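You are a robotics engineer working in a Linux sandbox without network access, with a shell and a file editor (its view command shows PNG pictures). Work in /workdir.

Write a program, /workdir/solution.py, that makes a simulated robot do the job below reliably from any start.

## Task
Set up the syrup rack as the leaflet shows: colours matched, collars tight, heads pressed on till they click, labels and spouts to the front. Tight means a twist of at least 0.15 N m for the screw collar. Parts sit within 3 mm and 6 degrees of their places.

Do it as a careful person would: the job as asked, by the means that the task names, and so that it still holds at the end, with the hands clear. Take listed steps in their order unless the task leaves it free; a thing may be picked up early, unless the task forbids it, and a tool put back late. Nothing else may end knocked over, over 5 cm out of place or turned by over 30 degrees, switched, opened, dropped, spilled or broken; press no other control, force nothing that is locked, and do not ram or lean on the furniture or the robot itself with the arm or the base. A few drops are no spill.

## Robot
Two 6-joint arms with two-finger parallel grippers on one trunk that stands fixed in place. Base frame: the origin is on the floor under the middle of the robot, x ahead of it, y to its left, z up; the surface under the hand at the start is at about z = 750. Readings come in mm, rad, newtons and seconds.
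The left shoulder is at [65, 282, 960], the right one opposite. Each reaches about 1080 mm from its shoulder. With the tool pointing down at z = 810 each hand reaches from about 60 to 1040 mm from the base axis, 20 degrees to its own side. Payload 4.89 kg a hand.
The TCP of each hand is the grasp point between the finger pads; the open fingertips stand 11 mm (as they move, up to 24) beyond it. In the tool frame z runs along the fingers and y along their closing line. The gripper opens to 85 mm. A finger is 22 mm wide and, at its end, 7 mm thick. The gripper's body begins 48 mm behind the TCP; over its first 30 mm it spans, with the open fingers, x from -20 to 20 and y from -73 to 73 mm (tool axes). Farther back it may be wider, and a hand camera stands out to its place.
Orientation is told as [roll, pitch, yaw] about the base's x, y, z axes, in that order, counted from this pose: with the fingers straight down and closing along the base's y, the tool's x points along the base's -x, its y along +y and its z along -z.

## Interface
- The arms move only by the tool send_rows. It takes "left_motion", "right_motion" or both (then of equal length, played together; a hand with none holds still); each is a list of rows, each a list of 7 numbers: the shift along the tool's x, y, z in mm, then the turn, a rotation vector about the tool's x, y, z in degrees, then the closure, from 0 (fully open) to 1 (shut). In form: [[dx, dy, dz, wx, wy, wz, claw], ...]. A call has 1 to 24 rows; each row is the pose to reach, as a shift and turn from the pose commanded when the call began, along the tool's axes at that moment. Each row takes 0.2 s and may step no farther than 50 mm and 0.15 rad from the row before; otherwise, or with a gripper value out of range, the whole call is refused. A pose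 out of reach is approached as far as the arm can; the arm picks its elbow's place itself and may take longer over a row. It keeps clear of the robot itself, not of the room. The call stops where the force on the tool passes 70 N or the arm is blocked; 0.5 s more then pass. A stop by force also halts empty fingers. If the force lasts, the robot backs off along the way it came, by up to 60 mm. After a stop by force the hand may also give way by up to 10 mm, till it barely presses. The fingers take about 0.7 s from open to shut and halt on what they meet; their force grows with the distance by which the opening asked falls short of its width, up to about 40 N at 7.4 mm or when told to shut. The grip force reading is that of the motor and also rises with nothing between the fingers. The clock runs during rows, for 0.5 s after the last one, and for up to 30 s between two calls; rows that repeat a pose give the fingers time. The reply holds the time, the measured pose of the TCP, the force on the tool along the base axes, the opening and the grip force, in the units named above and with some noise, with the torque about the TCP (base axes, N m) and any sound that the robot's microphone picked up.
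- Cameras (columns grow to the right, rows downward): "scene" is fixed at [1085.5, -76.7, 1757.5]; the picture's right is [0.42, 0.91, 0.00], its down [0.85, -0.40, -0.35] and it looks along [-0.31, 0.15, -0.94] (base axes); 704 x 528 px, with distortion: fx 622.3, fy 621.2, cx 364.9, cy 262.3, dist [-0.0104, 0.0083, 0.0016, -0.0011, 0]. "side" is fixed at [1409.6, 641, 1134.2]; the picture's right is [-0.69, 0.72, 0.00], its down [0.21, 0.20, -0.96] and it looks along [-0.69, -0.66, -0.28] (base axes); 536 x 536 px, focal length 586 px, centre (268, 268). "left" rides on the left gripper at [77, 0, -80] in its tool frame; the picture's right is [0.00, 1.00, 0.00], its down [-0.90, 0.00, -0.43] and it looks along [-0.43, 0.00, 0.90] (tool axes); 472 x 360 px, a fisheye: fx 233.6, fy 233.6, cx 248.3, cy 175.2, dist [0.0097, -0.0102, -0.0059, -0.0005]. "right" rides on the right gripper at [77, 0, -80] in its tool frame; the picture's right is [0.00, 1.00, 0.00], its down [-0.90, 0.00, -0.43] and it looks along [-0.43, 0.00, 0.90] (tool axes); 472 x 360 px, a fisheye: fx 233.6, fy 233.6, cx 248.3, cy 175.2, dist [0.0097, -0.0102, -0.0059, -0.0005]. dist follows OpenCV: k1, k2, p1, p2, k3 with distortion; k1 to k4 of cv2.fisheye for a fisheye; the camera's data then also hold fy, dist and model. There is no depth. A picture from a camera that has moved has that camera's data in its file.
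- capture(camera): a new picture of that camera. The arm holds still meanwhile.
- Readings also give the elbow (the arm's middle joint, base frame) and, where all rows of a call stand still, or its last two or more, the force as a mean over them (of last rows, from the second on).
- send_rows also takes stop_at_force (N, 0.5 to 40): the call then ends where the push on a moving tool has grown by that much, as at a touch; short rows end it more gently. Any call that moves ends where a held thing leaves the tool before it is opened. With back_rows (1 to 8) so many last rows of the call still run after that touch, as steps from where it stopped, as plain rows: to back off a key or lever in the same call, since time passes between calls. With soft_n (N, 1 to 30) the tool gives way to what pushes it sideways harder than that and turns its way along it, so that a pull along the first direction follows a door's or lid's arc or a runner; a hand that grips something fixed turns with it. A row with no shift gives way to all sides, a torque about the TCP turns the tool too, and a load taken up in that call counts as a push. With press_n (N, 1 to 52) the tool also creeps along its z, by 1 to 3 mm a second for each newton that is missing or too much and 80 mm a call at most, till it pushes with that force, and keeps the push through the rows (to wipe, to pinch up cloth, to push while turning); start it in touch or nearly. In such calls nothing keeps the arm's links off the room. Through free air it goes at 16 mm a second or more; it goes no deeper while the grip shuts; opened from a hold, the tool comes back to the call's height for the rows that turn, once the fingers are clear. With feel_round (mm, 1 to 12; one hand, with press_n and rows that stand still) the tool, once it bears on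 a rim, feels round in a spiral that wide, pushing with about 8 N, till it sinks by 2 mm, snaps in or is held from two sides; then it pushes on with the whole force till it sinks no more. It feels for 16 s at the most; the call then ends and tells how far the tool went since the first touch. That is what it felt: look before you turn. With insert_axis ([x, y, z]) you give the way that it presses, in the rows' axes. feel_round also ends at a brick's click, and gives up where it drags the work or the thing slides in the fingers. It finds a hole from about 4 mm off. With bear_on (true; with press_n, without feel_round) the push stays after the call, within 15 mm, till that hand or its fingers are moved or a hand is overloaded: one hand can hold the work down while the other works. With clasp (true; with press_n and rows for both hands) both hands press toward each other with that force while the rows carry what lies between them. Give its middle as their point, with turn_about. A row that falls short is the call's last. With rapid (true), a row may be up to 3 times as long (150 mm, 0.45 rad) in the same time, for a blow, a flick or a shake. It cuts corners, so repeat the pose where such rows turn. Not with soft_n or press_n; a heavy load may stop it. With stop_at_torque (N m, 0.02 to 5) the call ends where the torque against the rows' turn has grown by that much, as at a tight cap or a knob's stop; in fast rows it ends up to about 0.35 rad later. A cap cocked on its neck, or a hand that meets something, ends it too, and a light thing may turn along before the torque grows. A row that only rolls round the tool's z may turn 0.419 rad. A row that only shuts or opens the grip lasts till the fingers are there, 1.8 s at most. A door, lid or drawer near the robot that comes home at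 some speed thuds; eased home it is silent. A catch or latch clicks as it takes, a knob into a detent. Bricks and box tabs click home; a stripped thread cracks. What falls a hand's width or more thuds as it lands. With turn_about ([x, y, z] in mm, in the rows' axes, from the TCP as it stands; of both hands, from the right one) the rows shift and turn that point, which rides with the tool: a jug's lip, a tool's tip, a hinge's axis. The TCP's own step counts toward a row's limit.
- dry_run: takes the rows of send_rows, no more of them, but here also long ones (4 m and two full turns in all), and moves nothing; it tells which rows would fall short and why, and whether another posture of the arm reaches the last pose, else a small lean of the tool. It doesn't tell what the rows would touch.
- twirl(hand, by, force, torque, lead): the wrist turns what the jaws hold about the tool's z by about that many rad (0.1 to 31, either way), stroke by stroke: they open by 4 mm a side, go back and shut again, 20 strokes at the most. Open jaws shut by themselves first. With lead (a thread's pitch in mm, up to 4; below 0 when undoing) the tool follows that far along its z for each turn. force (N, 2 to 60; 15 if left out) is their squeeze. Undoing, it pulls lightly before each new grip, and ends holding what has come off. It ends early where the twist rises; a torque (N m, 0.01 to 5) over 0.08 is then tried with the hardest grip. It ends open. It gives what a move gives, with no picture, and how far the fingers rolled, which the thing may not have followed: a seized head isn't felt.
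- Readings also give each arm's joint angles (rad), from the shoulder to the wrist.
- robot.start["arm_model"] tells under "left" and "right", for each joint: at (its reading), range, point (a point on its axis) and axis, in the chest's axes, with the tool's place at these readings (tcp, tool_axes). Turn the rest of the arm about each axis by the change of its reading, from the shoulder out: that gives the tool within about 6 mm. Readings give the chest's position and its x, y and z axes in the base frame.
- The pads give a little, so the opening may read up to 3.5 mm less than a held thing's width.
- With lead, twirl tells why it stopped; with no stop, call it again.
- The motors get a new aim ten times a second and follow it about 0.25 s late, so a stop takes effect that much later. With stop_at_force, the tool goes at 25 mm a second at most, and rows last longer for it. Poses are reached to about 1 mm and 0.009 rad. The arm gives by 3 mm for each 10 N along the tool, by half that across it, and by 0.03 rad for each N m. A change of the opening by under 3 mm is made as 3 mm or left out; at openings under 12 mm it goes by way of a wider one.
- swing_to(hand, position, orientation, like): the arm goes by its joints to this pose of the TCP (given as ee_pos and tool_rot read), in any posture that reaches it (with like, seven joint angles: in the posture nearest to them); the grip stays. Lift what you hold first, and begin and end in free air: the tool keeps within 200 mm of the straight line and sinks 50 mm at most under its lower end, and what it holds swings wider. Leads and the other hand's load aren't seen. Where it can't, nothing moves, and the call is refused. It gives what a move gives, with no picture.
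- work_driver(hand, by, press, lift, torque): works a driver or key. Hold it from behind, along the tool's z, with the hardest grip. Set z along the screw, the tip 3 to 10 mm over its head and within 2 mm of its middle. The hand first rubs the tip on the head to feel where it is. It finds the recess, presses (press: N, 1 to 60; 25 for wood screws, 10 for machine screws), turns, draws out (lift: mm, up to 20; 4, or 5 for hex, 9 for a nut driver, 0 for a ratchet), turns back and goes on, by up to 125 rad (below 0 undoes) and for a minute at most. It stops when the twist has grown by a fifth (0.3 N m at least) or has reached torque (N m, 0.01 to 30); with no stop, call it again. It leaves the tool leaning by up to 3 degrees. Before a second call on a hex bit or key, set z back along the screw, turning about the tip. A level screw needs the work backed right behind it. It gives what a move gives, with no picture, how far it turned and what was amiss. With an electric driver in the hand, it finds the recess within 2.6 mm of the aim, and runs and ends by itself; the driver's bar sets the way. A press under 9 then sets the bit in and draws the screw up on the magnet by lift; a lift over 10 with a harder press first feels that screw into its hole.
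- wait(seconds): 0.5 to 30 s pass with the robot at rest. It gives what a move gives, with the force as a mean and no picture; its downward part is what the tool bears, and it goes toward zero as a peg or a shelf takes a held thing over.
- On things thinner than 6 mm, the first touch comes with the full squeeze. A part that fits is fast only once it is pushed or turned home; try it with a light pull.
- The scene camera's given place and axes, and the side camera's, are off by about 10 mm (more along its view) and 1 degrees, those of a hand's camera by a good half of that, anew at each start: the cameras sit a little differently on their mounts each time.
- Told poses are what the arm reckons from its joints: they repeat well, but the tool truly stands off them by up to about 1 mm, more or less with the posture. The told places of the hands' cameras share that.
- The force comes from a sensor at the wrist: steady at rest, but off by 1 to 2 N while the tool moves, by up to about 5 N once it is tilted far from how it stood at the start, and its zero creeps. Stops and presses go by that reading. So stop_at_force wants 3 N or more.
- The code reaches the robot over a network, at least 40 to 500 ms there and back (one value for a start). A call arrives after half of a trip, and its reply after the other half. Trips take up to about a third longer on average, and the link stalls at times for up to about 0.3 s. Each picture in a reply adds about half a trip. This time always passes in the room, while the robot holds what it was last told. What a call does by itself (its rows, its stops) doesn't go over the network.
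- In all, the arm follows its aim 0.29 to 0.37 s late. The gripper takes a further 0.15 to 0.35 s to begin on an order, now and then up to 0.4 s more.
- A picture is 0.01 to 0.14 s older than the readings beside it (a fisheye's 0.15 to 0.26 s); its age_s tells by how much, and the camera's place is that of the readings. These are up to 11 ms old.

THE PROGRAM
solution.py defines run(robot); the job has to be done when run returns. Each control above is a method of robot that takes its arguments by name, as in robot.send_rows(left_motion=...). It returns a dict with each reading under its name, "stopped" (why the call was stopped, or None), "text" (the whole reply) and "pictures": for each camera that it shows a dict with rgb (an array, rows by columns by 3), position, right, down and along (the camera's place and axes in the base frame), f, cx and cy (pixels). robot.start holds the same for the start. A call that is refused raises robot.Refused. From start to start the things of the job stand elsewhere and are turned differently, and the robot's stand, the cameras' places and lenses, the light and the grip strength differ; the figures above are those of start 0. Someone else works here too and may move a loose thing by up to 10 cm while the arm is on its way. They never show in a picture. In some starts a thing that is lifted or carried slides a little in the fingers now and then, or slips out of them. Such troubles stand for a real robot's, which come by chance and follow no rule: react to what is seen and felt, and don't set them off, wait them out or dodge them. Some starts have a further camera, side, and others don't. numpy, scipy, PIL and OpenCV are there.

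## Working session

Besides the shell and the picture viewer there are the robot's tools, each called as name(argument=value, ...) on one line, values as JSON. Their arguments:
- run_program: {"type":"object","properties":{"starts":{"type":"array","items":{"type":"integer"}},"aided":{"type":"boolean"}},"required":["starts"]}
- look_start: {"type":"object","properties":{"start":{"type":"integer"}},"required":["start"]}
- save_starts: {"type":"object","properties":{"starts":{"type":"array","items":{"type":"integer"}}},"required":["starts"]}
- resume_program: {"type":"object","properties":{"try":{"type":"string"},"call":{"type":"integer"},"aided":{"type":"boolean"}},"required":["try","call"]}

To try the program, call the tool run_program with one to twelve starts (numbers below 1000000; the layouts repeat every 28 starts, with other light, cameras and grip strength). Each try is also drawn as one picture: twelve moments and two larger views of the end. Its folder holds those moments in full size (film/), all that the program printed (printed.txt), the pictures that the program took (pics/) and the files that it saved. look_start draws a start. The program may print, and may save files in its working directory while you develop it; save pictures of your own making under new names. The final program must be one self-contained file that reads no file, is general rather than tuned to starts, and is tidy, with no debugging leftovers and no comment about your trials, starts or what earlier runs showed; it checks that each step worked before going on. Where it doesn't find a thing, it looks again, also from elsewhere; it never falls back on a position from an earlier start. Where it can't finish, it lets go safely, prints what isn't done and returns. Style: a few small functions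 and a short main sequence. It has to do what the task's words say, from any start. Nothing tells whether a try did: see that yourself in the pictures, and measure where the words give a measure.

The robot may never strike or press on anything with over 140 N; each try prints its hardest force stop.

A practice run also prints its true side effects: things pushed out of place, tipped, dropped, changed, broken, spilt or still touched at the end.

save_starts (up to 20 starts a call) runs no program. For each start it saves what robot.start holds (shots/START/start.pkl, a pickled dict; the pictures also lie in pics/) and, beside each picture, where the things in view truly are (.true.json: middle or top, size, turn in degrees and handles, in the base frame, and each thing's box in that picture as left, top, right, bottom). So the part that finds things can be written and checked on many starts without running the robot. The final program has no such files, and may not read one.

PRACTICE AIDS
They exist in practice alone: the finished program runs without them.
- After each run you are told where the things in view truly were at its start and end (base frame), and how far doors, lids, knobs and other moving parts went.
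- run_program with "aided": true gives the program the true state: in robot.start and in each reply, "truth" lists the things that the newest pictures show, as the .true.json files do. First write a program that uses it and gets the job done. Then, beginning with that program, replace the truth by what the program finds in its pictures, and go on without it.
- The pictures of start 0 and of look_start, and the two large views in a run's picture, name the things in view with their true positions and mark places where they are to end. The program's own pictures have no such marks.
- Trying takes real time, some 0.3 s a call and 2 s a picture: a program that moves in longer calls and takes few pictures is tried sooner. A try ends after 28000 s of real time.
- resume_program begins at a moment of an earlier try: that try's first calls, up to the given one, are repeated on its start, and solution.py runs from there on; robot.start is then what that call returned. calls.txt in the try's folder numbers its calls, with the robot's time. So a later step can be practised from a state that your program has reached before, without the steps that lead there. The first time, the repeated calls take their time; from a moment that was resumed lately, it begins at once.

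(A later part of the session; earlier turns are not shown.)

```bash
cd /workdir && cat src/80_handling.py && cat src/30_shapes.py
```

```text
# ---------------------------------------------------------------- choosing grips and places

STANDOFF = 75


def grips(rolls, leans, points, backs, cost=0):
    """Poses of the tool in a thing's frame that come at a point of it, each with a cost for hanging back."""
    return [(shift(*point) @ turn(Z, roll) @ turn(Y, lean) @ DOWN @ shift(z=-back), cost + (back - backs[0]) / 8)
            for roll, lean, point, back in itertools.product(rolls, leans, points, backs)]


class Manner:
    """How a thing is taken: the widths between the pads, the opening to come with, the lift that frees it, the grips."""

    def __init__(self, widths, opening, lift, ways, low=False):
        self.widths, self.opening, self.lift = widths, opening, lift
        self.low = low  # the fingertips have to skim the ground
        self.grips, self.costs = map(np.array, zip(*ways))


def head_grips(leans, back):
    """The spout must lie between the fingers, and is best turned away from the camera, where it would hide the stem."""
    return [way for rolls, cost in (((242, 255, 270, 285, 298), 0), ((62, 118), 1), ((75, 90, 105), 3))
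            for way in grips(rolls, leans, [3 * Z], [back], cost)]


def both_ways(*leans):
    return [sign * lean for lean in leans for sign in (1, -1)]


LEANS = range(-90, 91, 15)
BY_TOP = {
    "flask": Manner((46, 54), 68, 45, grips(circle(90), LEANS, (32 * Z, 8 * Z), (0, 8, 15))),
    "pump": Manner((12, 20), 40, 135, grips(circle(15), range(-30, 31, 10), [-3 * Z], [22])
                   + grips(circle(15), both_ways(45, 60, 75), [5 * Z], [18], 8)),
    "collar": Manner((31, 39), 54, 35, grips(circle(15), range(-20, 21, 10), [0 * Z], [17])),
    "head": Manner((21, 29), 46, 35, head_grips(range(-30, 31, 10), 19)),
    "rack": Manner((16, 24), 42, 20, grips((90, 270), range(-20, 21, 10), (-35 * X, 35 * X), [20])),
}
ANYHOW = {  # less exact grips, good enough to move a thing that has fallen over or is hemmed in
    "flask": [Manner((46, 73), 79, 45, grips([roll for roll in circle(15) if roll % 90], LEANS,
                                             (32 * Z, 8 * Z, -20 * Z), (0, 8), 12))],
    "pump": [Manner((12, 20), 40, 40, grips(circle(15), both_ways(45, 65, 85, 105, 125), [-30 * Z], [19]))],
    "collar": [Manner((31, 39), 54, 30, grips(circle(15), both_ways(30, 45, 60, 90, 120), [4 * Z], [18])
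                      + grips(circle(15), [*both_ways(135, 150, 165), 180], [-2 * Z], [18]))],
    "head": [Manner((21, 29), 46, 30, head_grips(both_ways(45, 60), 17)),
             Manner((21, 29), 40, 30, [(turn(X, 90) @ grip, cost)
                                       for grip, cost in grips((0, 180), circle(15), [0 * Z], (20, 24))]),
             Manner((47, 57), 64, 30, grips(both_ways(13, 167), range(-120, 121, 15), [4 * Z - 14 * Y], [19], 3), low=True),
             Manner((14, 22), 38, 30, grips(circle(15), both_ways(105, 120, 135, 150, 165), [-8 * Z], [21]))],
}


def fingertips(lean, heading, roll):
    """The pose of the tool in which its shut fingertips are just clear of the ground at the origin."""
    pose, balls = turn(Z, heading) @ turn(Y, lean) @ turn(Z, roll) @ DOWN @ shift(z=-20), finger_balls(0)
    return shift(z=5 - (apply(pose, balls[:, :3])[:, 2] - balls[:, 3]).min()) @ pose, 0


FINGERTIPS = Manner((), 0, 30, [fingertips(*way) for way in grid((12, 30, 45, 60), circle(30), circle(30))])


def awkwardness(hand, poses, manner, things, floor=TABLE):
    """For each pose of the tool, a cost for its tilt and for nearness to things and the arm's limits; inf if too near."""
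    stations = np.stack([poses @ shift(z=-back) for back in (0, 18, 42, STANDOFF)]
                        + [shift(z=share * manner.lift) @ poses for share in (0.4, 1)], 1)
    joints = backward(hand.side, stations)
    room = joint_room(joints).min(1)
    gap = np.where((room > 0) & (np.abs(joints - joints[:, :1]).max((1, 2)) <= 1), np.inf, 0)
    for station in np.moveaxis(joints, 1, 0):
        free = gap > 1
        if free.any():
            gap[free] = np.minimum(gap[free], hand.clearance(station[free], manner.opening, things, floor, empty=True))
    tilt = np.degrees(np.arccos(np.clip(-poses[:, 2, 2], -1, 1)))
    cost = np.maximum(9 - gap, 0) ** 2 / 6 + np.maximum(0.3 - room, 0) * 15 + tilt / 20 + (tilt / 45) ** 3
    return np.where(gap > 1, cost, np.inf)


def plan(cell, thing, goals, costs, manners):
    """The best hand, manner, grip and goal for bringing the thing to one of the goals; None if there is no way."""
    flask = thing.kind == "flask"
    others, floor, best, least = cell.scene.besides(thing), TABLE + 7 * flask, None, np.inf
    for manner, hand in itertools.product(manners, cell.hands):
        poses = thing.pose @ manner.grips
        failures = sum(np.abs((poses - failed) * [1, 1, 1, 0.01]).max((1, 2)) < 0.3 for failed in thing.failed_grips)
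        at_start = manner.costs + awkwardness(hand, poses, manner, others + [thing] * flask, floor) + 10 * failures
        usable = [k for k in np.argsort(at_start)[:120] if at_start[k] < least]
        if usable and thing.kind in SMALL:  # it may lie next to something that has no part in the job
            gaps = hand.clearance(backward(hand.side, poses[usable]), manner.opening, [cell.scene], empty=True)
            at_start[usable] += np.maximum(-gaps, 0) / 2
        for goal, cost in zip(goals, costs):
            if usable and cost + at_start.min() < least:
                at_goal = awkwardness(hand, goal @ manner.grips[usable], manner, others + [cell.scene], floor)
                total = cost + at_start[usable] + at_goal
                if total.min() < least:
                    best, least = (hand, manner, manner.grips[usable[total.argmin()]], goal), total.min()
    return best


def pocket(scene, colour):
    return scene.rack.pose @ shift(POCKETS[colour], 0, IN_POCKET)


def seat(scene, part, colour):
    """The part's pose on what stands in that colour's pocket, turned like the rack."""
    below = [thing for thing in scene.stack(colour) if thing is not part]
    height = pocket(scene, colour)[2, 3] + SEATS[part.kind]
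    return shift(*below[-1].place[:2], height) @ turn(Z, heading_of(scene.rack.pose))


def attitudes(thing):
    """How the thing may be set aside: upright unless it is a pump; if it has fallen over, on its side or as it lies."""
    leans = (90, -90, 0) if tilt_of(thing.pose) > 135 else (0,) if tilt_of(thing.pose) > 65 else ()
    return [np.eye(4)] * (thing.kind != "pump") + [thing.attitude @ turn(Y, lean) for lean in leans]


def openness(things, spots):
    """How far each spot is from these things: near the ground, and at the height of a hand."""
    return np.array([np.min([thing.gap(spots + 10 * Z) for thing in things if thing.kind != "board"], 0),
                     np.min([thing.gap(spots + 120 * Z) for thing in things], 0)])


def free_spots(scene, thing, attitude=np.eye(4)):
    """Poses in which the thing could wait on the bare table or the board, with costs; best turned as it has not yet been."""
    rests = resting(thing.shape, turns(circle(30)) @ attitude)
    spots = GROUND[::5, ::5].reshape(-1, 3)
    spots = spots[scene.room_at(spots) >= 48]
    if thing.kind in SMALL and scene.board.pose is not None:
        spots = np.r_[spots, apply(scene.board.pose, grid(range(20, 96, 25), range(-75, 76, 25), [0]))]
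    gaps = openness(scene.besides(thing), spots).min(0)
    spots, gaps, chosen = spots[gaps > 55], gaps[gaps > 55], {}
    cramped = np.maximum(130 - gaps, 0) / 15 + np.maximum(120 - scene.room_at(spots), 0) / 15 * (spots[:, 2] < TABLE + 1)
    for mirror in SIDES.values():
        costs = (cramped + length(spots - scene.rack.place) / 200
                 + np.maximum(length((spots - ARM_BASE * mirror)[:, :2]) - 740, 0) / 20)
        chosen.update({k: min(costs[k], chosen.get(k, np.inf)) for k in np.argsort(costs)[:30:5]})
    as_before = sum(((rests * pose)[:, :3, :3].sum((1, 2)) > 2.3 for pose in thing.stuck_in), np.zeros(len(rests)))
    costs = np.add.outer(list(chosen.values()), 6 * as_before)
    return [shift(*spots[k]) @ rest for k in chosen for rest in rests], costs.ravel()


def foot_of(scene, thing):
    return thing.place * (X + Y) + (TABLE + MAT * np.any(scene.board.stands_by(thing.place[None], 1))) * Z


def slides(scene, thing, group):
    """Shifts of the group along the ground, past all else, that give the thing more room: cost, shift and group."""
    ways = np.array([reach * turn(Z, heading)[:3, 0] for heading, reach in grid(circle(15), (20, 45, 90, 150))])
    points, others = apply(group[0].pose, group[0].shape.edges[::3, 0]), scene.besides(*group)
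    points[:, 2] += foot_of(scene, group[0])[2] + 1 - points[:, 2].min()
    tracks = points + np.linspace(0.2, 1, 12)[:, None, None] * ways[:, None, None]
    brushed = np.min([other.gap(tracks).min((1, 2)) for other in others], 0)
    walls, sense, effort = (others, 1, 0.02) if thing in group else (group, -1, 0.1)
    gaps = np.minimum(openness(walls, foot_of(scene, thing) + sense * np.r_[ways, [0 * Z]]), [[40], [110]]).sum(0)
    costs = (gaps[-1] - gaps[:-1]) / 8 + effort * length(ways) + np.maximum(-brushed, 0)
    usable = (brushed > -2.9) & (costs < 0) & (scene.gap(tracks[:, -1]).min(1) > 10)
    return [(cost, way, group) for cost, way in zip(costs[usable], ways[usable])]


def plan_push(cell, thing):
    """The best hand, first pose of the tool, stroke and things to push, so as to free the thing; None if there is no way."""
    scene, best, least = cell.scene, None, np.inf
    options = slides(scene, thing, [thing]) + slides(scene, thing, [scene.rack, *scene.riders()])
    for (cost, way, group), hand, gap in itertools.product(sorted(options, key=lambda o: o[0]), cell.hands, (12, 28)):
        if cost + 12 < least:
            foot, ahead, others = foot_of(scene, group[0]), unit(way), [scene, *scene.besides(*group)]
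            points = apply(group[0].pose, group[0].shape.edges[:, 0]) - foot
            rear = (points[np.abs(points @ np.cross(Z, ahead)) < 12] @ ahead).min()
            poses, stroke = shift(*foot + (rear - gap) * ahead) @ FINGERTIPS.grips, way + (gap - 8) * ahead
            total = cost + gap / 10 + awkwardness(hand, poses, FINGERTIPS, others + group)
            for share in np.linspace(1, 0.15, 6):
                usable = total < least
                total[usable] += awkwardness(hand, shift(*share * stroke) @ poses[usable], FINGERTIPS, others) / 6
            if total.min() < least:
                best, least = (hand, poses[total.argmin()], stroke, group), total.min()
    return best


def easiest(hand, goals, costs):
    """The goal to which the hand can best bring its load; None if there is none."""
    if len(goals):
        total = costs + awkwardness(hand, np.array(goals) @ inv(hand.hold), hand.manner, hand.scene.besides(hand.load))
        return goals[total.argmin()] if np.isfinite(total.min()) else None


def from_above(cell, pose, manner, things):
    """The hand that best reaches that place with its fingers straight down, and the tool's pose for it."""
    poses = pose @ np.array(turns(circle(15))) @ DOWN
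    costs = np.array([awkwardness(hand, poses, manner, things) + length(hand.pose[:3, 3] - pose[:3, 3]) / 50
                      - poses[:, :3, 0] @ hand.pose[:3, 0] for hand in cell.hands])
    if np.isinf(costs.min()):
        raise Trouble("no hand reaches the flask from above")
    which, k = np.unravel_index(costs.argmin(), costs.shape)
    return cell.hands[which], poses[k]

# ---------------------------------------------------------------- the things and their shapes

COLOURS = ("cream", "orange", "green")
POCKETS = dict(zip(COLOURS, (-72.0, 0.0, 72.0)))
IN_POCKET = 59  # the height of a flask's middle over that of the rack
SEATS = {"pump": 79, "collar": 65, "head": 112}  # and of the other parts over that of the flask


class Part:
    """A prism with rounded corners (a cylinder by default); without height it is a mark on a face."""

    def __init__(self, width, depth, low, high, radius=None, at=np.eye(4), pale=False):
        self.half = np.array([width, depth, high - low]) / 2
        self.radius = width / 2 if radius is None else radius
        self.at, self.pale, self.solid = at @ shift(z=(low + high) / 2), pale, high > low

    def outline(self, step):
        """Corners of the polygon that stands for the cross-section."""
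        angles = np.radians(grid(np.arange(4) * 90, np.linspace(0, 90, 7 if self.radius > 6 else 3)))
        quarter, angle = angles[:, 0] + np.pi / 4, angles.sum(1)
        corners = (np.sign(np.c_[np.cos(quarter), np.sin(quarter)]) * (self.half[:2] - self.radius)
                   + self.radius * np.c_[np.cos(angle), np.sin(angle)])
        return np.concatenate([np.linspace(a, b, int(np.ceil(length(b - a) / step - 1e-6)), endpoint=False)
                               for a, b in zip(corners, np.roll(corners, -1, 0))])

    def edges(self, step):
        """Short pieces of edge: rows of middle, run and the normals of the two faces that meet there."""
        corners = np.pad(self.outline(step), ((0, 0), (0, 1)))
        runs = np.roll(corners, -1, 0) - corners
        sides, ups, top = unit(np.cross(runs, Z)), np.tile(Z, (len(runs), 1)), self.half[2]
        pieces = [(corners + runs / 2 + top * Z, runs, sides, ups)]
        if self.solid:
            count = int(np.ceil(2 * top / step))
            pieces.append((corners + runs / 2 - top * Z, runs, sides, -ups))
            pieces += [(corners + top * ((2 * k + 1) / count - 1) * Z, ups * 2 * top / count, sides, np.roll(sides, 1, 0))
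                       for k in range(count)]
        rows = np.concatenate([np.stack(piece, 1) for piece in pieces])
        rows = rows[dot(rows[:, 2], rows[:, 3]) < 0.9999] @ self.at[:3, :3].T
        rows[:, 0] += self.at[:3, 3]
        return rows

    def balls(self):
        """Balls (x, y, z, radius) that roughly fill the part."""
        radius = max(self.half.min(), 4)
        spans = np.maximum(self.half - radius, 0)
        middles = grid(*[np.linspace(-span, span, 1 + int(np.ceil(span / radius))) for span in spans])
        return np.c_[apply(self.at, middles), np.full(len(middles), radius)]

    def gap(self, points):
        """Signed distance from points in the part's own frame."""
        over = np.abs(points) - self.half
        flat = over[..., :2] + self.radius
        side = length(np.maximum(flat, 0)) + np.minimum(flat.max(-1), 0) - self.radius
        return np.hypot(np.maximum(side, 0), np.maximum(over[..., 2], 0)) + np.minimum(np.maximum(side, over[..., 2]), 0)


class Shape:
    """Parts, with heights on the axis at which the thing shows its colour, and a radius (mm) that lies outside it there."""

    def __init__(self, step, cores, girth, *parts):
        self.cores, self.girth = np.outer(cores, Z), girth
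        self.solids = [part for part in parts if part.solid]
        edges = [part.edges(step) for part in parts]
        self.edges = np.concatenate(edges)
        counts = [len(rows) for rows in edges]
        self.marks = np.repeat([not part.solid for part in parts], counts)
        self.pale = np.repeat([part.pale for part in parts], counts)
        self.size = length(self.edges[:, 0]).max()
        self.balls = np.concatenate([part.balls() for part in self.solids])

    def outline(self, poses, eye, every=1):
        """The pieces of edge that the eye has in outline: which pose, which piece, place, outward way, length."""
        middles, _, sides, ups = np.moveaxis(self.edges, 1, 0)
        eyes = ((eye - poses[:, :3, 3])[:, None] @ poses[:, :3, :3])[:, 0]
        first, second = eyes @ sides.T - dot(middles, sides), eyes @ ups.T - dot(middles, ups)
        shown = np.where(self.marks, second > 0.35 * length(eyes)[:, None], first * second < 0)
        which, piece = (indices[::every] for indices in np.nonzero(shown))
        across = np.cross(self.edges[piece, 1], unit(eyes[which] - middles[piece]))
        outward = unit(across) * np.sign(dot(across, np.where(self.marks[:, None], -sides, sides + ups)[piece]))[:, None]
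        turned = np.stack([middles[piece], outward], 1) @ np.swapaxes(poses[which, :3, :3], 1, 2)
        return which, piece, turned[:, 0] + poses[which, :3, 3], turned[:, 1], length(across)


SHAPES = {
    "rack": Shape(12, [10], 70, Part(229, 85, -17.5, 18, 5),
                  *[Part(52.5, 52.5, 18, 18, 1, shift(x)) for x in POCKETS.values()]),
    "flask": Shape(9, [-42, 42], 42, Part(49.5, 49.5, -68.7, 41.5, 6), Part(25.5, 25.5, 41.5, 69), Part(18.3, 18.3, 69, 69)),
    "pump": Shape(5, [0], 16, Part(7, 7, 9.5, 32), Part(15.5, 15.5, -8, 9.5), Part(26, 26, -10, -8, pale=True),
                  Part(15.5, 15.5, -49, -10, pale=True), Part(5, 5, -128, -49, pale=True)),
    "collar": Shape(5, [0], 25, Part(34.3, 34.3, -10, 9.5), Part(16.4, 16.4, 9.5, 9.5), Part(28, 28, 10, 10, at=DOWN)),
    "head": Shape(4, [7], 18, Part(24.5, 24.5, 4, 12), Part(18, 18, -12.5, 4), Part(6.5, 29, 6, 12, 1, shift(y=-25)),
                  Part(7, 7, 12.5, 12.5, at=DOWN)),
    "board": Shape(16, [0], 170, Part(250, 230, -6, 0, 12), Part(41, 210, 119, 122, 3, shift(-85)),
                   *[Part(30, 5, 0, 119, 1, shift(-85, y)) for y in (-101, 101)]),
    "leaflet": Shape(30, [0], 260, Part(300, 420, -3, 0, 1, turn(Y, 60))),
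}


class Thing:
    def __init__(self, kind, colour, pose=None):
        self.kind, self.colour, self.shape, self.pose = kind, colour, SHAPES[kind], pose
        self.sure = self.vouched = self.fell = False  # seen there; seen there again after a doubt; dropped since
        self.home = self.fast = False  # in its place in the rack; screwed or snapped on
        self.faces_known = kind not in ("flask", "rack")
        self.faint = (kind, colour) == ("head", "cream")  # shows less against the board than its own shadow does
        self.missed_at, self.failed_grips = [], []  # places where it proved not to be; poses of the tool that didn't get it
        self.stuck_in = []  # poses from which it could not be brought to its place

    def __str__(self):
        return self.kind if self.colour in ("pale", "dark") else f"{self.colour} {self.kind}"

    @property
    def place(self):
        return self.pose[:3, 3]

    @property
    def attitude(self):
        return shift(*-self.place) @ self.pose

    def at(self, pose):
        return Thing(self.kind, self.colour, pose)

    def is_at(self, pose):
        return self.pose is not None and length(pose[:3, 3] - self.place) < 4

    def gap(self, points):
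        """The distance from each point to the thing; exact only near by."""
        gaps = length(points - self.place) - self.shape.size
        near = gaps < 120
        if near.any():
            gaps[near] = np.min([part.gap(apply(inv(self.pose @ part.at), points[near])) for part in self.shape.solids], 0)
        return gaps

    def stands_by(self, points, margin):
        """Whether the thing stands on the table within that margin of the spot under each point."""
        return self.pose is not None and self.gap(points * (X + Y) + TABLE * Z) < margin

    def hides(self, points, eye):
        """Which points lie behind this thing, seen from the eye."""
        hidden = np.zeros(len(points), bool)
        for part in self.shape.solids:
            into = inv(self.pose @ part.at)
            starts, half = apply(into, points), part.half - [0.3 * part.radius + 0.2] * np.array([1, 1, 0]) - 0.2
            ways = apply(into, eye[None]) - starts + 1e-9
            a, b = (-half - starts) / ways, (half - starts) / ways
            hidden |= np.maximum(np.minimum(a, b).max(1), 0) < np.minimum(np.maximum(a, b).min(1), 1)
        return hidden
```

```bash
cd /workdir && cat src/10_geometry.py src/35_body.py src/50_scene.py src/60_hand.py
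```

```text
"""Sets up the syrup rack in the leaflet's order: rack, flasks, pumps, collars, heads.

The hand cameras are calibrated on the grain of the table, and each thing is found by fitting its outline to their
pictures. A thing is looked at again just before it is gripped and after it is let go, and is set in its place by
touch. A step that goes wrong raises Trouble and is begun anew from what is then seen.
"""
import itertools

import cv2
import numpy as np
from scipy.spatial.distance import cdist
from scipy.spatial.transform import Rotation

# ---------------------------------------------------------------- poses (4 x 4, mm)

X, Y, Z = np.eye(3)
inv = np.linalg.inv


def shift(x=0.0, y=0.0, z=0.0):
    pose = np.eye(4)
    pose[:3, 3] = x, y, z
    return pose


def turn(axis, degrees):
    return nudge(np.r_[0, 0, 0, np.radians(degrees) * axis])


def nudge(six):
    """The pose made of a shift and a rotation vector."""
    pose = shift(*six[:3])
    pose[:3, :3] = cv2.Rodrigues(np.array(six[3:], float))[0]
    return pose


def six_of(pose):
    return np.r_[pose[:3, 3], Rotation.from_matrix(pose[:3, :3]).as_rotvec()]


def apply(pose, points):
    return points @ np.swapaxes(pose[..., :3, :3], -1, -2) + pose[..., None, :3, 3]


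def length(vectors):
    return np.linalg.norm(vectors, axis=-1)


def unit(vectors):
    return vectors / np.maximum(length(vectors), 1e-9)[..., None]


def dot(a, b):
    return (a * b).sum(-1)


def tilt_of(pose):
    return np.degrees(np.arccos(np.clip(pose[2, 2], -1, 1)))


def heading_of(pose):
    return np.degrees(np.arctan2(pose[1, 0], pose[0, 0]))


def grid(*axes):
    return np.stack(np.meshgrid(*axes, indexing="ij"), -1).reshape(-1, len(axes)).astype(float)


def circle(step):
    return range(0, 360, step)


DOWN = turn(Y, 180)
TABLE = 750.0

# ---------------------------------------------------------------- the arms' joints and bulk

SIDES = {"right": np.array([1, 1, 1]), "left": np.array([1, -1, 1])}  # the left arm is the right one's mirror image
ARM_BASE = np.array([60, -420, 960])
UPPER_ARM, FOREARM, WRIST_ASIDE, WRIST, TOOL = 425, 392, 134, 100, 242
LINK_RADII = np.repeat([93, 62], [4, 10])  # of balls along the upper arm, and from the elbow to the wrist
# The first joint is kept from swinging across to where the other hand waits.
JOINT_RANGE = np.array([(-2.8, 0.9), (-1.5, 1.85), (0.16, 2.7), (-1.05, 4.6), (0.4, 2.75), (-2.95, 2.95)])


def outward_and_aside(heading):
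    cos, sin = np.cos(heading), np.sin(heading)
    return cos * X + sin * Y, cos * Y - sin * X


def forward(side, joints):
    """The tool's pose, and a chain of points along the arm's links."""
    heading, shoulder, elbow, first, second, roll = np.moveaxis(joints[..., None], -2, 0)
    out, aside = outward_and_aside(heading)
    bend = ARM_BASE + UPPER_ARM * (np.sin(shoulder) * out + np.cos(shoulder) * Z)
    end = bend + FOREARM * (np.sin(shoulder + elbow) * out + np.cos(shoulder + elbow) * Z)
    link = np.cos(shoulder + elbow - first) * out - np.sin(shoulder + elbow - first) * Z
    wrist = end + WRIST_ASIDE * aside + WRIST * link
    z = np.cos(second) * aside + np.sin(second) * np.cross(aside, link)
    x = -np.cos(roll) * link - np.sin(roll) * np.cross(z, link)
    x, z, place = (vector * SIDES[side] for vector in (x, z, wrist + TOOL * z))
    pose = np.tile(np.eye(4), (*joints.shape[:-1], 1, 1))
    pose[..., :3, :] = np.stack([x, np.cross(z, x), z, place], -1)
    chain = [ARM_BASE + share * (bend - ARM_BASE) + WRIST_ASIDE * aside for share in np.linspace(0.7, 1, 4)]
    chain += [bend + share * (end - bend) for share in np.linspace(0, 1, 7)]
    chain += [end + WRIST_ASIDE / 2 * aside, end + WRIST_ASIDE * aside, wrist]
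    return pose, np.stack(chain, -2) * SIDES[side]


def backward(side, pose):
    """The joint angles for a pose of the tool, elbow up; nan where it is out of reach."""
    x, _, z, place = np.moveaxis(pose[..., :3, :] * SIDES[side][:, None], -1, 0)
    wrist = place - TOOL * z - ARM_BASE
    with np.errstate(invalid="ignore"):
        heading = np.arctan2(wrist[..., 1], wrist[..., 0]) - np.arcsin(WRIST_ASIDE / length(wrist[..., :2]))
        out, aside = outward_and_aside(heading[..., None])
        link = unit(np.cross(z, aside))
        end = wrist - WRIST * link - WRIST_ASIDE * aside
        elbow = np.arccos((dot(end, end) - UPPER_ARM ** 2 - FOREARM ** 2) / (2 * UPPER_ARM * FOREARM))
    shoulder = (np.arctan2(dot(end, out), end[..., 2])
                - np.arctan2(FOREARM * np.sin(elbow), UPPER_ARM + FOREARM * np.cos(elbow)))
    first = shoulder + elbow - np.arctan2(-link[..., 2], dot(link, out))
    roll = np.arctan2(dot(np.cross(x, link), z), -dot(link, x))
    return np.stack([heading, shoulder, elbow, first, np.arccos(np.clip(dot(z, aside), -1, 1)), roll], -1)


def joint_room(joints):
    """How far (rad) the nearest joint is from the end of its range; negative where the pose can't be had."""
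    return np.nan_to_num(np.minimum(joints - JOINT_RANGE[:, 0], JOINT_RANGE[:, 1] - joints).min(-1), nan=-1)


def finger_balls(opening):
    """Balls (x, y, z, radius in the tool's frame) that fill the fingers and their links."""
    half = opening / 2
    tip = np.sqrt(57.5 ** 2 - (half - 5.7) ** 2) - 33
    balls = [(x, half + 4, tip - back, 4) for x in (-7, 0, 7) for back in (4, 11, 18, 25, 32)]
    for x in (-6, 6):
        balls += [(x, half + 9, tip - 43, 9), (x, half + 21, tip - 51, 10), (x, half / 2 + 40, tip / 2 - 62, 13),
                  (x * 1.5, half / 2 + 11, tip / 2 - 58, 11), (x, 55 + half / 8, -64 - half / 2, 15)]
    return np.concatenate([balls, np.array(balls) * [1, -1, 1, 1]])


PALM_BALLS = np.array([(0, y, -68, 20) for y in (-24, 0, 24)] + [(0, 0, z, 44) for z in (-115, -145, -175, -205)]
                      + [(-44, y, z, 15) for y in (-8, 8) for z in (-94, -110)])
CAMERA_BALLS = np.array([(77, -14, -90, 26), (77, 14, -90, 26), (50, 0, -112, 26)])


def body_balls(side, joints, opening, extra=CAMERA_BALLS):
    """Middles and radii of balls that fill the arm and its hand."""
    pose, chain = forward(side, joints)
    hand = np.concatenate([finger_balls(opening), PALM_BALLS, extra])
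    return np.concatenate([apply(pose, hand[:, :3]), chain], -2), np.r_[hand[:, 3], LINK_RADII]


def tool_pose(side, reply):
    pose = shift(*reply[side + "_ee_pos"])
    pose[:3, :3] = Rotation.from_euler("xyz", reply[side + "_tool_rot"]).as_matrix()
    return pose @ DOWN


def robot_balls(reply):
    both = [body_balls(side, backward(side, tool_pose(side, reply)), reply[side + "_gripper_width"]) for side in SIDES]
    return [np.concatenate(column) for column in zip(*both)]

# ---------------------------------------------------------------- what stands where

REGION = (420, 1020), (-640, 640)
STAND_HOLES = grid([-85], [-72, 0, 72], [4])  # in the board's frame: where the tips of the pumps hang
HINT, SEEN, CLEAR, PLAIN = 0.2, 0.33, 0.47, 0.6  # rising ratings: worth a look, seen, clearly the thing, no better pose
MAT = 6  # the height of the draining boards
GROUND = grid(*[np.arange(*span, 5) for span in REGION], [TABLE]).reshape(np.ptp(REGION[0]) // 5, -1, 3)


def turns(headings, tilts=(0,), rolls=(0,)):
    return [turn(Z, a) @ turn(Y, b) @ turn(Z, c) for a, b, c in itertools.product(headings, tilts, rolls)]


STANDS = {"leaflet": turns(range(-30, 31, 6)), "board": turns(range(-30, 31, 6)), "rack": turns(range(0, 180, 8)),
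          "flask": turns(range(0, 90, 15)), "pump": turns([0]), "collar": turns([0]), "head": turns(circle(15))}
FALLEN = {"flask": turns(circle(15), (90, 72), (0, 45)) + turns(circle(20), (15, 35, 55), (0, 45)),
          "pump": turns(circle(4), [85]), "collar": turns([0], (0, 180)) + turns(circle(15), [90]),
          "head": turns(circle(15), (0, 180)) + turns(circle(15), [84], (13, 167)) + turns(circle(15), [31], [90])}
SMALL = ("pump", "collar", "head")
NEARLY_UPRIGHT = {"rack": 2, "flask": 4, "collar": 10, "head": 10}
STEPS = {"leaflet": 20, "board": 14, "rack": 10, "flask": 10, "pump": 3, "collar": 4, "head": 3.5}


def upright(thing):
    return tilt_of(thing.pose) < 3


class Scene:
    def __init__(self):
        self.leaflet, self.board, self.rack = Thing("leaflet", "pale"), Thing("board", "pale"), Thing("rack", "dark")
        self.flasks, self.pumps, self.heads = ({colour: Thing(kind, colour) for colour in COLOURS[::-1]}
                                               for kind in ("flask", "pump", "head"))
        self.collars = {colour: Thing("collar", "dark") for colour in COLOURS[::-1]}
        self.things = [self.leaflet, self.board, self.rack]
        for group in (self.flasks, self.pumps, self.collars, self.heads):
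            self.things += group.values()
        self.room = None

    def besides(self, *these):
        return [thing for thing in self.things if thing.pose is not None and thing not in these]

    def stack(self, colour):
        """What has been put together in that colour's pocket, from the flask up."""
        return [group[colour] for group in (self.flasks, self.pumps, self.collars, self.heads) if group[colour].home]

    def riders(self):
        return [part for colour in COLOURS for part in self.stack(colour)]

    def searches(self, thing, anywhere):
        """Where and how the thing may rest, the likelier ways first: turns, spots and the freedom of a fit."""
        step, stands = STEPS[thing.kind], STANDS[thing.kind]
        table = grid(*[np.arange(*span, step) for span in REGION], [TABLE])
        if thing.kind not in SMALL:
            yield stands, table, FREE if thing.kind == "flask" else STANDING
        elif self.board.pose is not None:
            spots = STAND_HOLES if thing.kind == "pump" else grid(np.arange(-60, 126, step), np.arange(-115, 116, step), [0])
            yield stands, apply(self.board.pose, spots), STANDING
        if thing.kind == "flask" or (thing.kind in SMALL and anywhere):
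            yield FALLEN[thing.kind], table + MAT / 2 * Z * (thing.kind in SMALL), FREE

    def locate(self, thing, views, anywhere=False, near=None, avoid=()):
        """The pose at which the views show the thing best, and how well."""
        carried = self.riders() if thing is self.rack else []
        others, best, rating = self.besides(thing, *carried), None, 0
        if thing.pose is not None and not avoid:
            best = fit(thing, thing.pose, views, others + carried, STANDING if upright(thing) and not thing.fell else FREE)
            rating = rate([thing.at(best)], views, others + carried)
        for ways, spots, freedom in self.searches(thing, anywhere):
            for place in avoid:
                spots = spots[length((spots - place)[:, :2]) > 30]
            if near is not None:
                spots = spots[length((spots - near)[:, :2]) < 35 + thing.shape.girth]
            if len(spots) and (rating < PLAIN or thing.fell):
                pose, merit = search(thing, resting(thing.shape, ways), spots, views, others, STEPS[thing.kind], freedom)
                merit *= 0.65 if thing.kind in SMALL and anywhere and self.other_thing_at(pose[:3, 3]) else 1
                best, rating = (pose, merit) if merit > rating + 0.02 else (best, rating)
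        return best, rating

    def adopt(self, thing, pose, views):
        """Takes the thing to be there from now on; what stands nearly upright on the table is set quite so."""
        carried = self.riders() if thing is self.rack else []
        stand = resting(thing.shape, turns([heading_of(pose)]))[0]
        foot = pose[2, 3] - stand[2, 3]
        if tilt_of(pose) < NEARLY_UPRIGHT.get(thing.kind, -1) and foot < TABLE + 14:
            support = TABLE + MAT * (foot > TABLE + MAT / 2)
            pose = fit(thing, shift(*pose[:2, 3], support) @ stand, views, self.besides(thing), STANDING)
        if carried and dot(pose[:3, 0], thing.pose[:3, 0]) < 0:
            pose = pose @ turn(Z, 180)
        for part in carried:
            part.pose = pose @ inv(thing.pose) @ part.pose
        thing.vouched = thing.is_at(pose)
        thing.pose, thing.sure, thing.fell = pose, True, False
        thing.faces_known = bool(carried) or thing.kind not in ("flask", "rack")

    def find(self, thing, views):
        """Looks for the thing in these views; one that is known already has to show clearly, and near to where it was."""
        pose, rating = self.locate(thing, views, near=thing.place if thing.sure else None)
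        if rating > (CLEAR if thing.sure else SEEN):
            self.adopt(thing, pose, views)
            thing.sure = rating > CLEAR

    def find_front(self, thing, views):
        """Turns the pose of a flask or the rack so that its front is the side with the label or the name plates."""
        sign, poses = (label_sign, turns(circle(90))) if thing.kind == "flask" else (plates_sign, turns(circle(180)))
        votes = [sum(sign(view, thing.pose @ pose, self.besides(thing)) for view in views) for pose in poses]
        thing.pose = thing.pose @ poses[np.argmax(votes)]
        thing.faces_known = max(votes) - sorted(votes)[-2] > 0.6 and max(votes) > -0.3

    def map_room(self, views):
        """For each spot of the table, how far it is to anything but bare wood and the things that are known."""
        spots = GROUND.reshape(-1, 3)
        wood, count = np.zeros(len(spots)), np.zeros(len(spots))
        for view in views:
            pixels = view.project(spots)
            seen = view.shows(pixels) & (view.pixel_size(spots) < 3) & ~hidden(spots + 2 * Z, view, self.besides())
            wood, count = wood + seen * view.sample(view.tint("wood"), pixels), count + seen
        under = np.any([thing.gap(spots + 10 * Z) < 8 for thing in (self.rack, *self.flasks.values())
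                        if thing.pose is not None and thing.place[2] < TABLE + 60], 0)
        bare = ((wood > 0.3 * count) | under).reshape(GROUND.shape[:2]).astype(np.uint8)
        bare = cv2.morphologyEx(bare, cv2.MORPH_CLOSE, np.ones((3, 3)))
        self.room = 5 * cv2.distanceTransform(np.pad(bare, 1), cv2.DIST_L2, 5)[1:-1, 1:-1]

    def other_thing_at(self, place):
        """Whether something that has no part in the job stood at this place from the start."""
        return self.room_at(place) == 0 and not self.board.stands_by(place[None], 25)

    def gap(self, points):
        """The distance from each point to things that have no part in the job, which may be as tall as a cup."""
        room, above = self.room_at(points), np.maximum(points[..., 2] - TABLE - 70, 0)
        known = self.board.stands_by(points, room + 25) | self.leaflet.stands_by(points, room + 25)
        return np.where(known, np.inf, np.hypot(room, above))

    def room_at(self, points):
        cells = np.clip(np.round((points - GROUND[0, 0])[..., :2] / 5).astype(int), 0, np.array(self.room.shape) - 1)
        return self.room[cells[..., 0], cells[..., 1]]

# ---------------------------------------------------------------- moving a hand

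OPEN = 85.0
OVERHEAD = TABLE + 185  # a hand and its load stay above this while they travel
CROCKERY = 40  # the arm's links keep this high, for they reach over things that are not known
SLOPES = np.array([Z] + [Z + slope * turn(Z, angle)[:3, 0] for slope in (0.3, 0.7) for angle in circle(45)])


class Trouble(Exception):
    """A step did not go as planned; it may go better after another look."""


class DeadEnd(Trouble):
    """Trouble that another look seldom cures."""


def between(start, end, step):
    """Poses along the straight way, no more than step mm and a small turn apart."""
    way = np.r_[end[:3, 3] - start[:3, 3], six_of(end @ inv(start))[3:]]
    count = int(max(length(way[:3]) / step, length(way[3:]) / (0.003 * step))) + 1
    poses = [nudge(way * k / count) @ shift(*-start[:3, 3]) @ start for k in range(1, count + 1)]
    return [shift(*start[:3, 3]) @ pose for pose in poses]


class Hand:
    def __init__(self, robot, side, scene):
        self.robot, self.side, self.scene, self.reply = robot, side, scene, robot.start
        self.opening = self.parting = OPEN  # the opening asked for now, and the one that frees the load
        self.camera_error = np.zeros(6)
        self.load = self.hold = self.manner = None  # the thing in the fingers, its pose in the tool's frame, how it is held
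        self.origin = self.goal = None  # where that was taken from, and where it is to go
        self.other = None

    @property
    def pose(self):
        return tool_pose(self.side, self.reply)

    @property
    def width(self):
        return self.reply[self.side + "_gripper_width"]

    @property
    def push(self):
        return self.reply[self.side + "_wrist_force"][2]

    def send(self, poses, **options):
        """Goes through these poses and comes to rest; tells whether something stopped it."""
        poses, start = [*poses, *[poses[-1]] * 3], self.pose
        for first in range(0, len(poses), 20):
            rows = [[*six_of(inv(start) @ pose) * np.repeat([1, 180 / np.pi], 3), 1 - self.opening / OPEN]
                    for pose in poses[first:first + 20]]
            self.reply = self.robot.send_rows(**{self.side + "_motion": np.array(rows).tolist()}, **options)
            start = poses[min(first + 20, len(poses)) - 1]
            self.mind_load()
            if self.reply["stopped"]:
                return True
            if "out of reach" in self.reply["text"]:
                raise Trouble(f"the {self.side} hand fell short of its aim")
        return False

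    def mind_load(self):
        if self.load:
            self.load.pose = self.pose @ self.hold
            self.load.fast |= self.load.kind == "head" and "snap" in (self.reply.get("heard") or "")
            if self.width < 3 or "left the tool" in (self.reply["stopped"] or ""):
                lost, self.load, self.opening = self.load, None, self.parting
                over_goal = length((lost.place - self.goal[:3, 3])[:2]) < 15
                lost.pose = self.goal if over_goal else shift(z=TABLE) @ resting(lost.shape, [lost.pose])[0]
                lost.sure, lost.fell = lost.fast, not lost.fast
                raise Trouble(f"the {lost} slipped out of the fingers")

    def glide(self, pose, step=25):
        if self.send(between(self.pose, pose, step)):
            raise Trouble(f"the {self.side} hand was stopped on its way")

    def settle_at(self, pose):
        self.glide(pose, 15)
        if length(self.pose[:3, 3] - pose[:3, 3]) > 0.3:
            self.glide(pose)

    def feel(self, pose, force, step=1.5):
        """Goes there slowly, unless it touches something; tells whether it did."""
        step = max(step, length(pose[:3, 3] - self.pose[:3, 3]) / 16)
        return self.send(between(self.pose, pose, step), stop_at_force=force)

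    def spread(self, opening):
        self.opening = opening
        self.send([self.pose])

    def let_go(self):
        self.load = None
        self.spread(self.parting)

    def look(self):
        picture = self.robot.capture(camera=self.side)["pictures"][self.side]
        return View(picture, robot_balls(self.reply), self.camera_error)

    def gap(self, points):
        """The distance from each point to this arm."""
        middles, radii = body_balls(self.side, backward(self.side, self.pose), self.width)
        return (cdist(points.reshape(-1, 3), middles) - radii).min(1).reshape(points.shape[:-1])

    def clearance(self, joints, opening, things, floor=TABLE, empty=False):
        """For each posture, the least gap between the arm with its load and these things or the floor."""
        extra = CAMERA_BALLS
        if self.load and not empty:
            extra = np.r_[extra, np.c_[apply(self.hold, self.load.shape.balls[:, :3]), self.load.shape.balls[:, 3]]]
        middles, radii = body_balls(self.side, joints, opening, extra)
        floor = np.maximum(floor, TABLE + CROCKERY * (radii >= LINK_RADII.min()))
        return (np.min([middles[..., 2] - floor] + [thing.gap(middles) for thing in things], 0) - radii).min(-1)

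    def ascent(self, pose, opening, things):
        """Postures that lead up from there on the clearest slope, and the index from which they are overhead."""
        ways = np.tile(pose, (len(SLOPES), 32, 1, 1))
        ways[..., :3, 3] += SLOPES[:, None] * np.arange(0, 480, 15)[:, None]
        best, least = None, np.inf
        for slope, way, joints in zip(SLOPES, ways, backward(self.side, ways)):
            sound = np.r_[True, (joint_room(joints[1:]) > -0.05) & (np.abs(np.diff(joints, axis=0)).max(1) < 0.5), False]
            joints = joints[:sound.argmin()]
            overhead = self.clearance(joints, opening, [], OVERHEAD) > 0
            if overhead.any():
                first = overhead.argmax()
                gaps = self.clearance(joints[:first + 1], opening, things)
                cost = np.mean(np.maximum(15 - gaps, 0) ** 2) + 4 * length(slope) + max(first + 8 - len(joints), 0)
                if self.load:  # it is best not carried along the table's front edge
                    cost += max(way[first, 0, 3] - self.scene.rack.place[0] - 40, 0) / 25
                if cost < least:
                    best, least = (joints, first), cost
        if best is None:
            raise Trouble(f"the {self.side} hand has no way up")
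        return best

    def route(self, pose):
        """Postures that lead there over the things on the table."""
        if joint_room(backward(self.side, pose)) < -0.05:
            raise Trouble(f"the {self.side} hand can't reach where it has to go")
        things, opening = [self.other, *self.scene.besides(self.load)], self.width if self.load else self.opening
        (up, first), (down, last) = (self.ascent(end, opening, things) for end in (self.pose, pose))
        for more in range(0, 16, 3):
            up_part, down_part = up[:first + more + 1], down[:last + more + 1]
            across = np.linspace(up_part[-1], down_part[-1], 2 + int(np.abs(up_part[-1] - down_part[-1]).max() / 0.02))
            gaps = self.clearance(across, opening, things, OVERHEAD - 50)
            if gaps.min() > min(25, gaps[0] - 2, gaps[-1] - 2):
                return np.concatenate([up_part, across, down_part[::-1]])
        raise Trouble(f"the {self.side} hand has no clear way")

    def travel(self, pose):
        way = self.route(pose)
        poses = forward(self.side, way)[0]
        turned = Rotation.from_matrix(np.swapaxes(poses[:-1, :3, :3], 1, 2) @ poses[1:, :3, :3]).magnitude()
        rows = np.r_[0, np.cumsum(np.maximum(length(np.diff(poses[:, :3, 3], axis=0)) / 38, turned / 0.12) + 1e-9)]
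        paces = np.minimum(1, 0.35 * np.arange(1, int(rows[-1]) + 5))
        paces = np.cumsum(np.minimum(paces, paces[::-1]))
        postures = np.array([np.interp(paces * rows[-1] / paces[-1], rows, joint) for joint in way.T]).T
        if self.send(list(forward(self.side, postures)[0])):
            raise Trouble(f"the {self.side} hand was stopped on its way")
```

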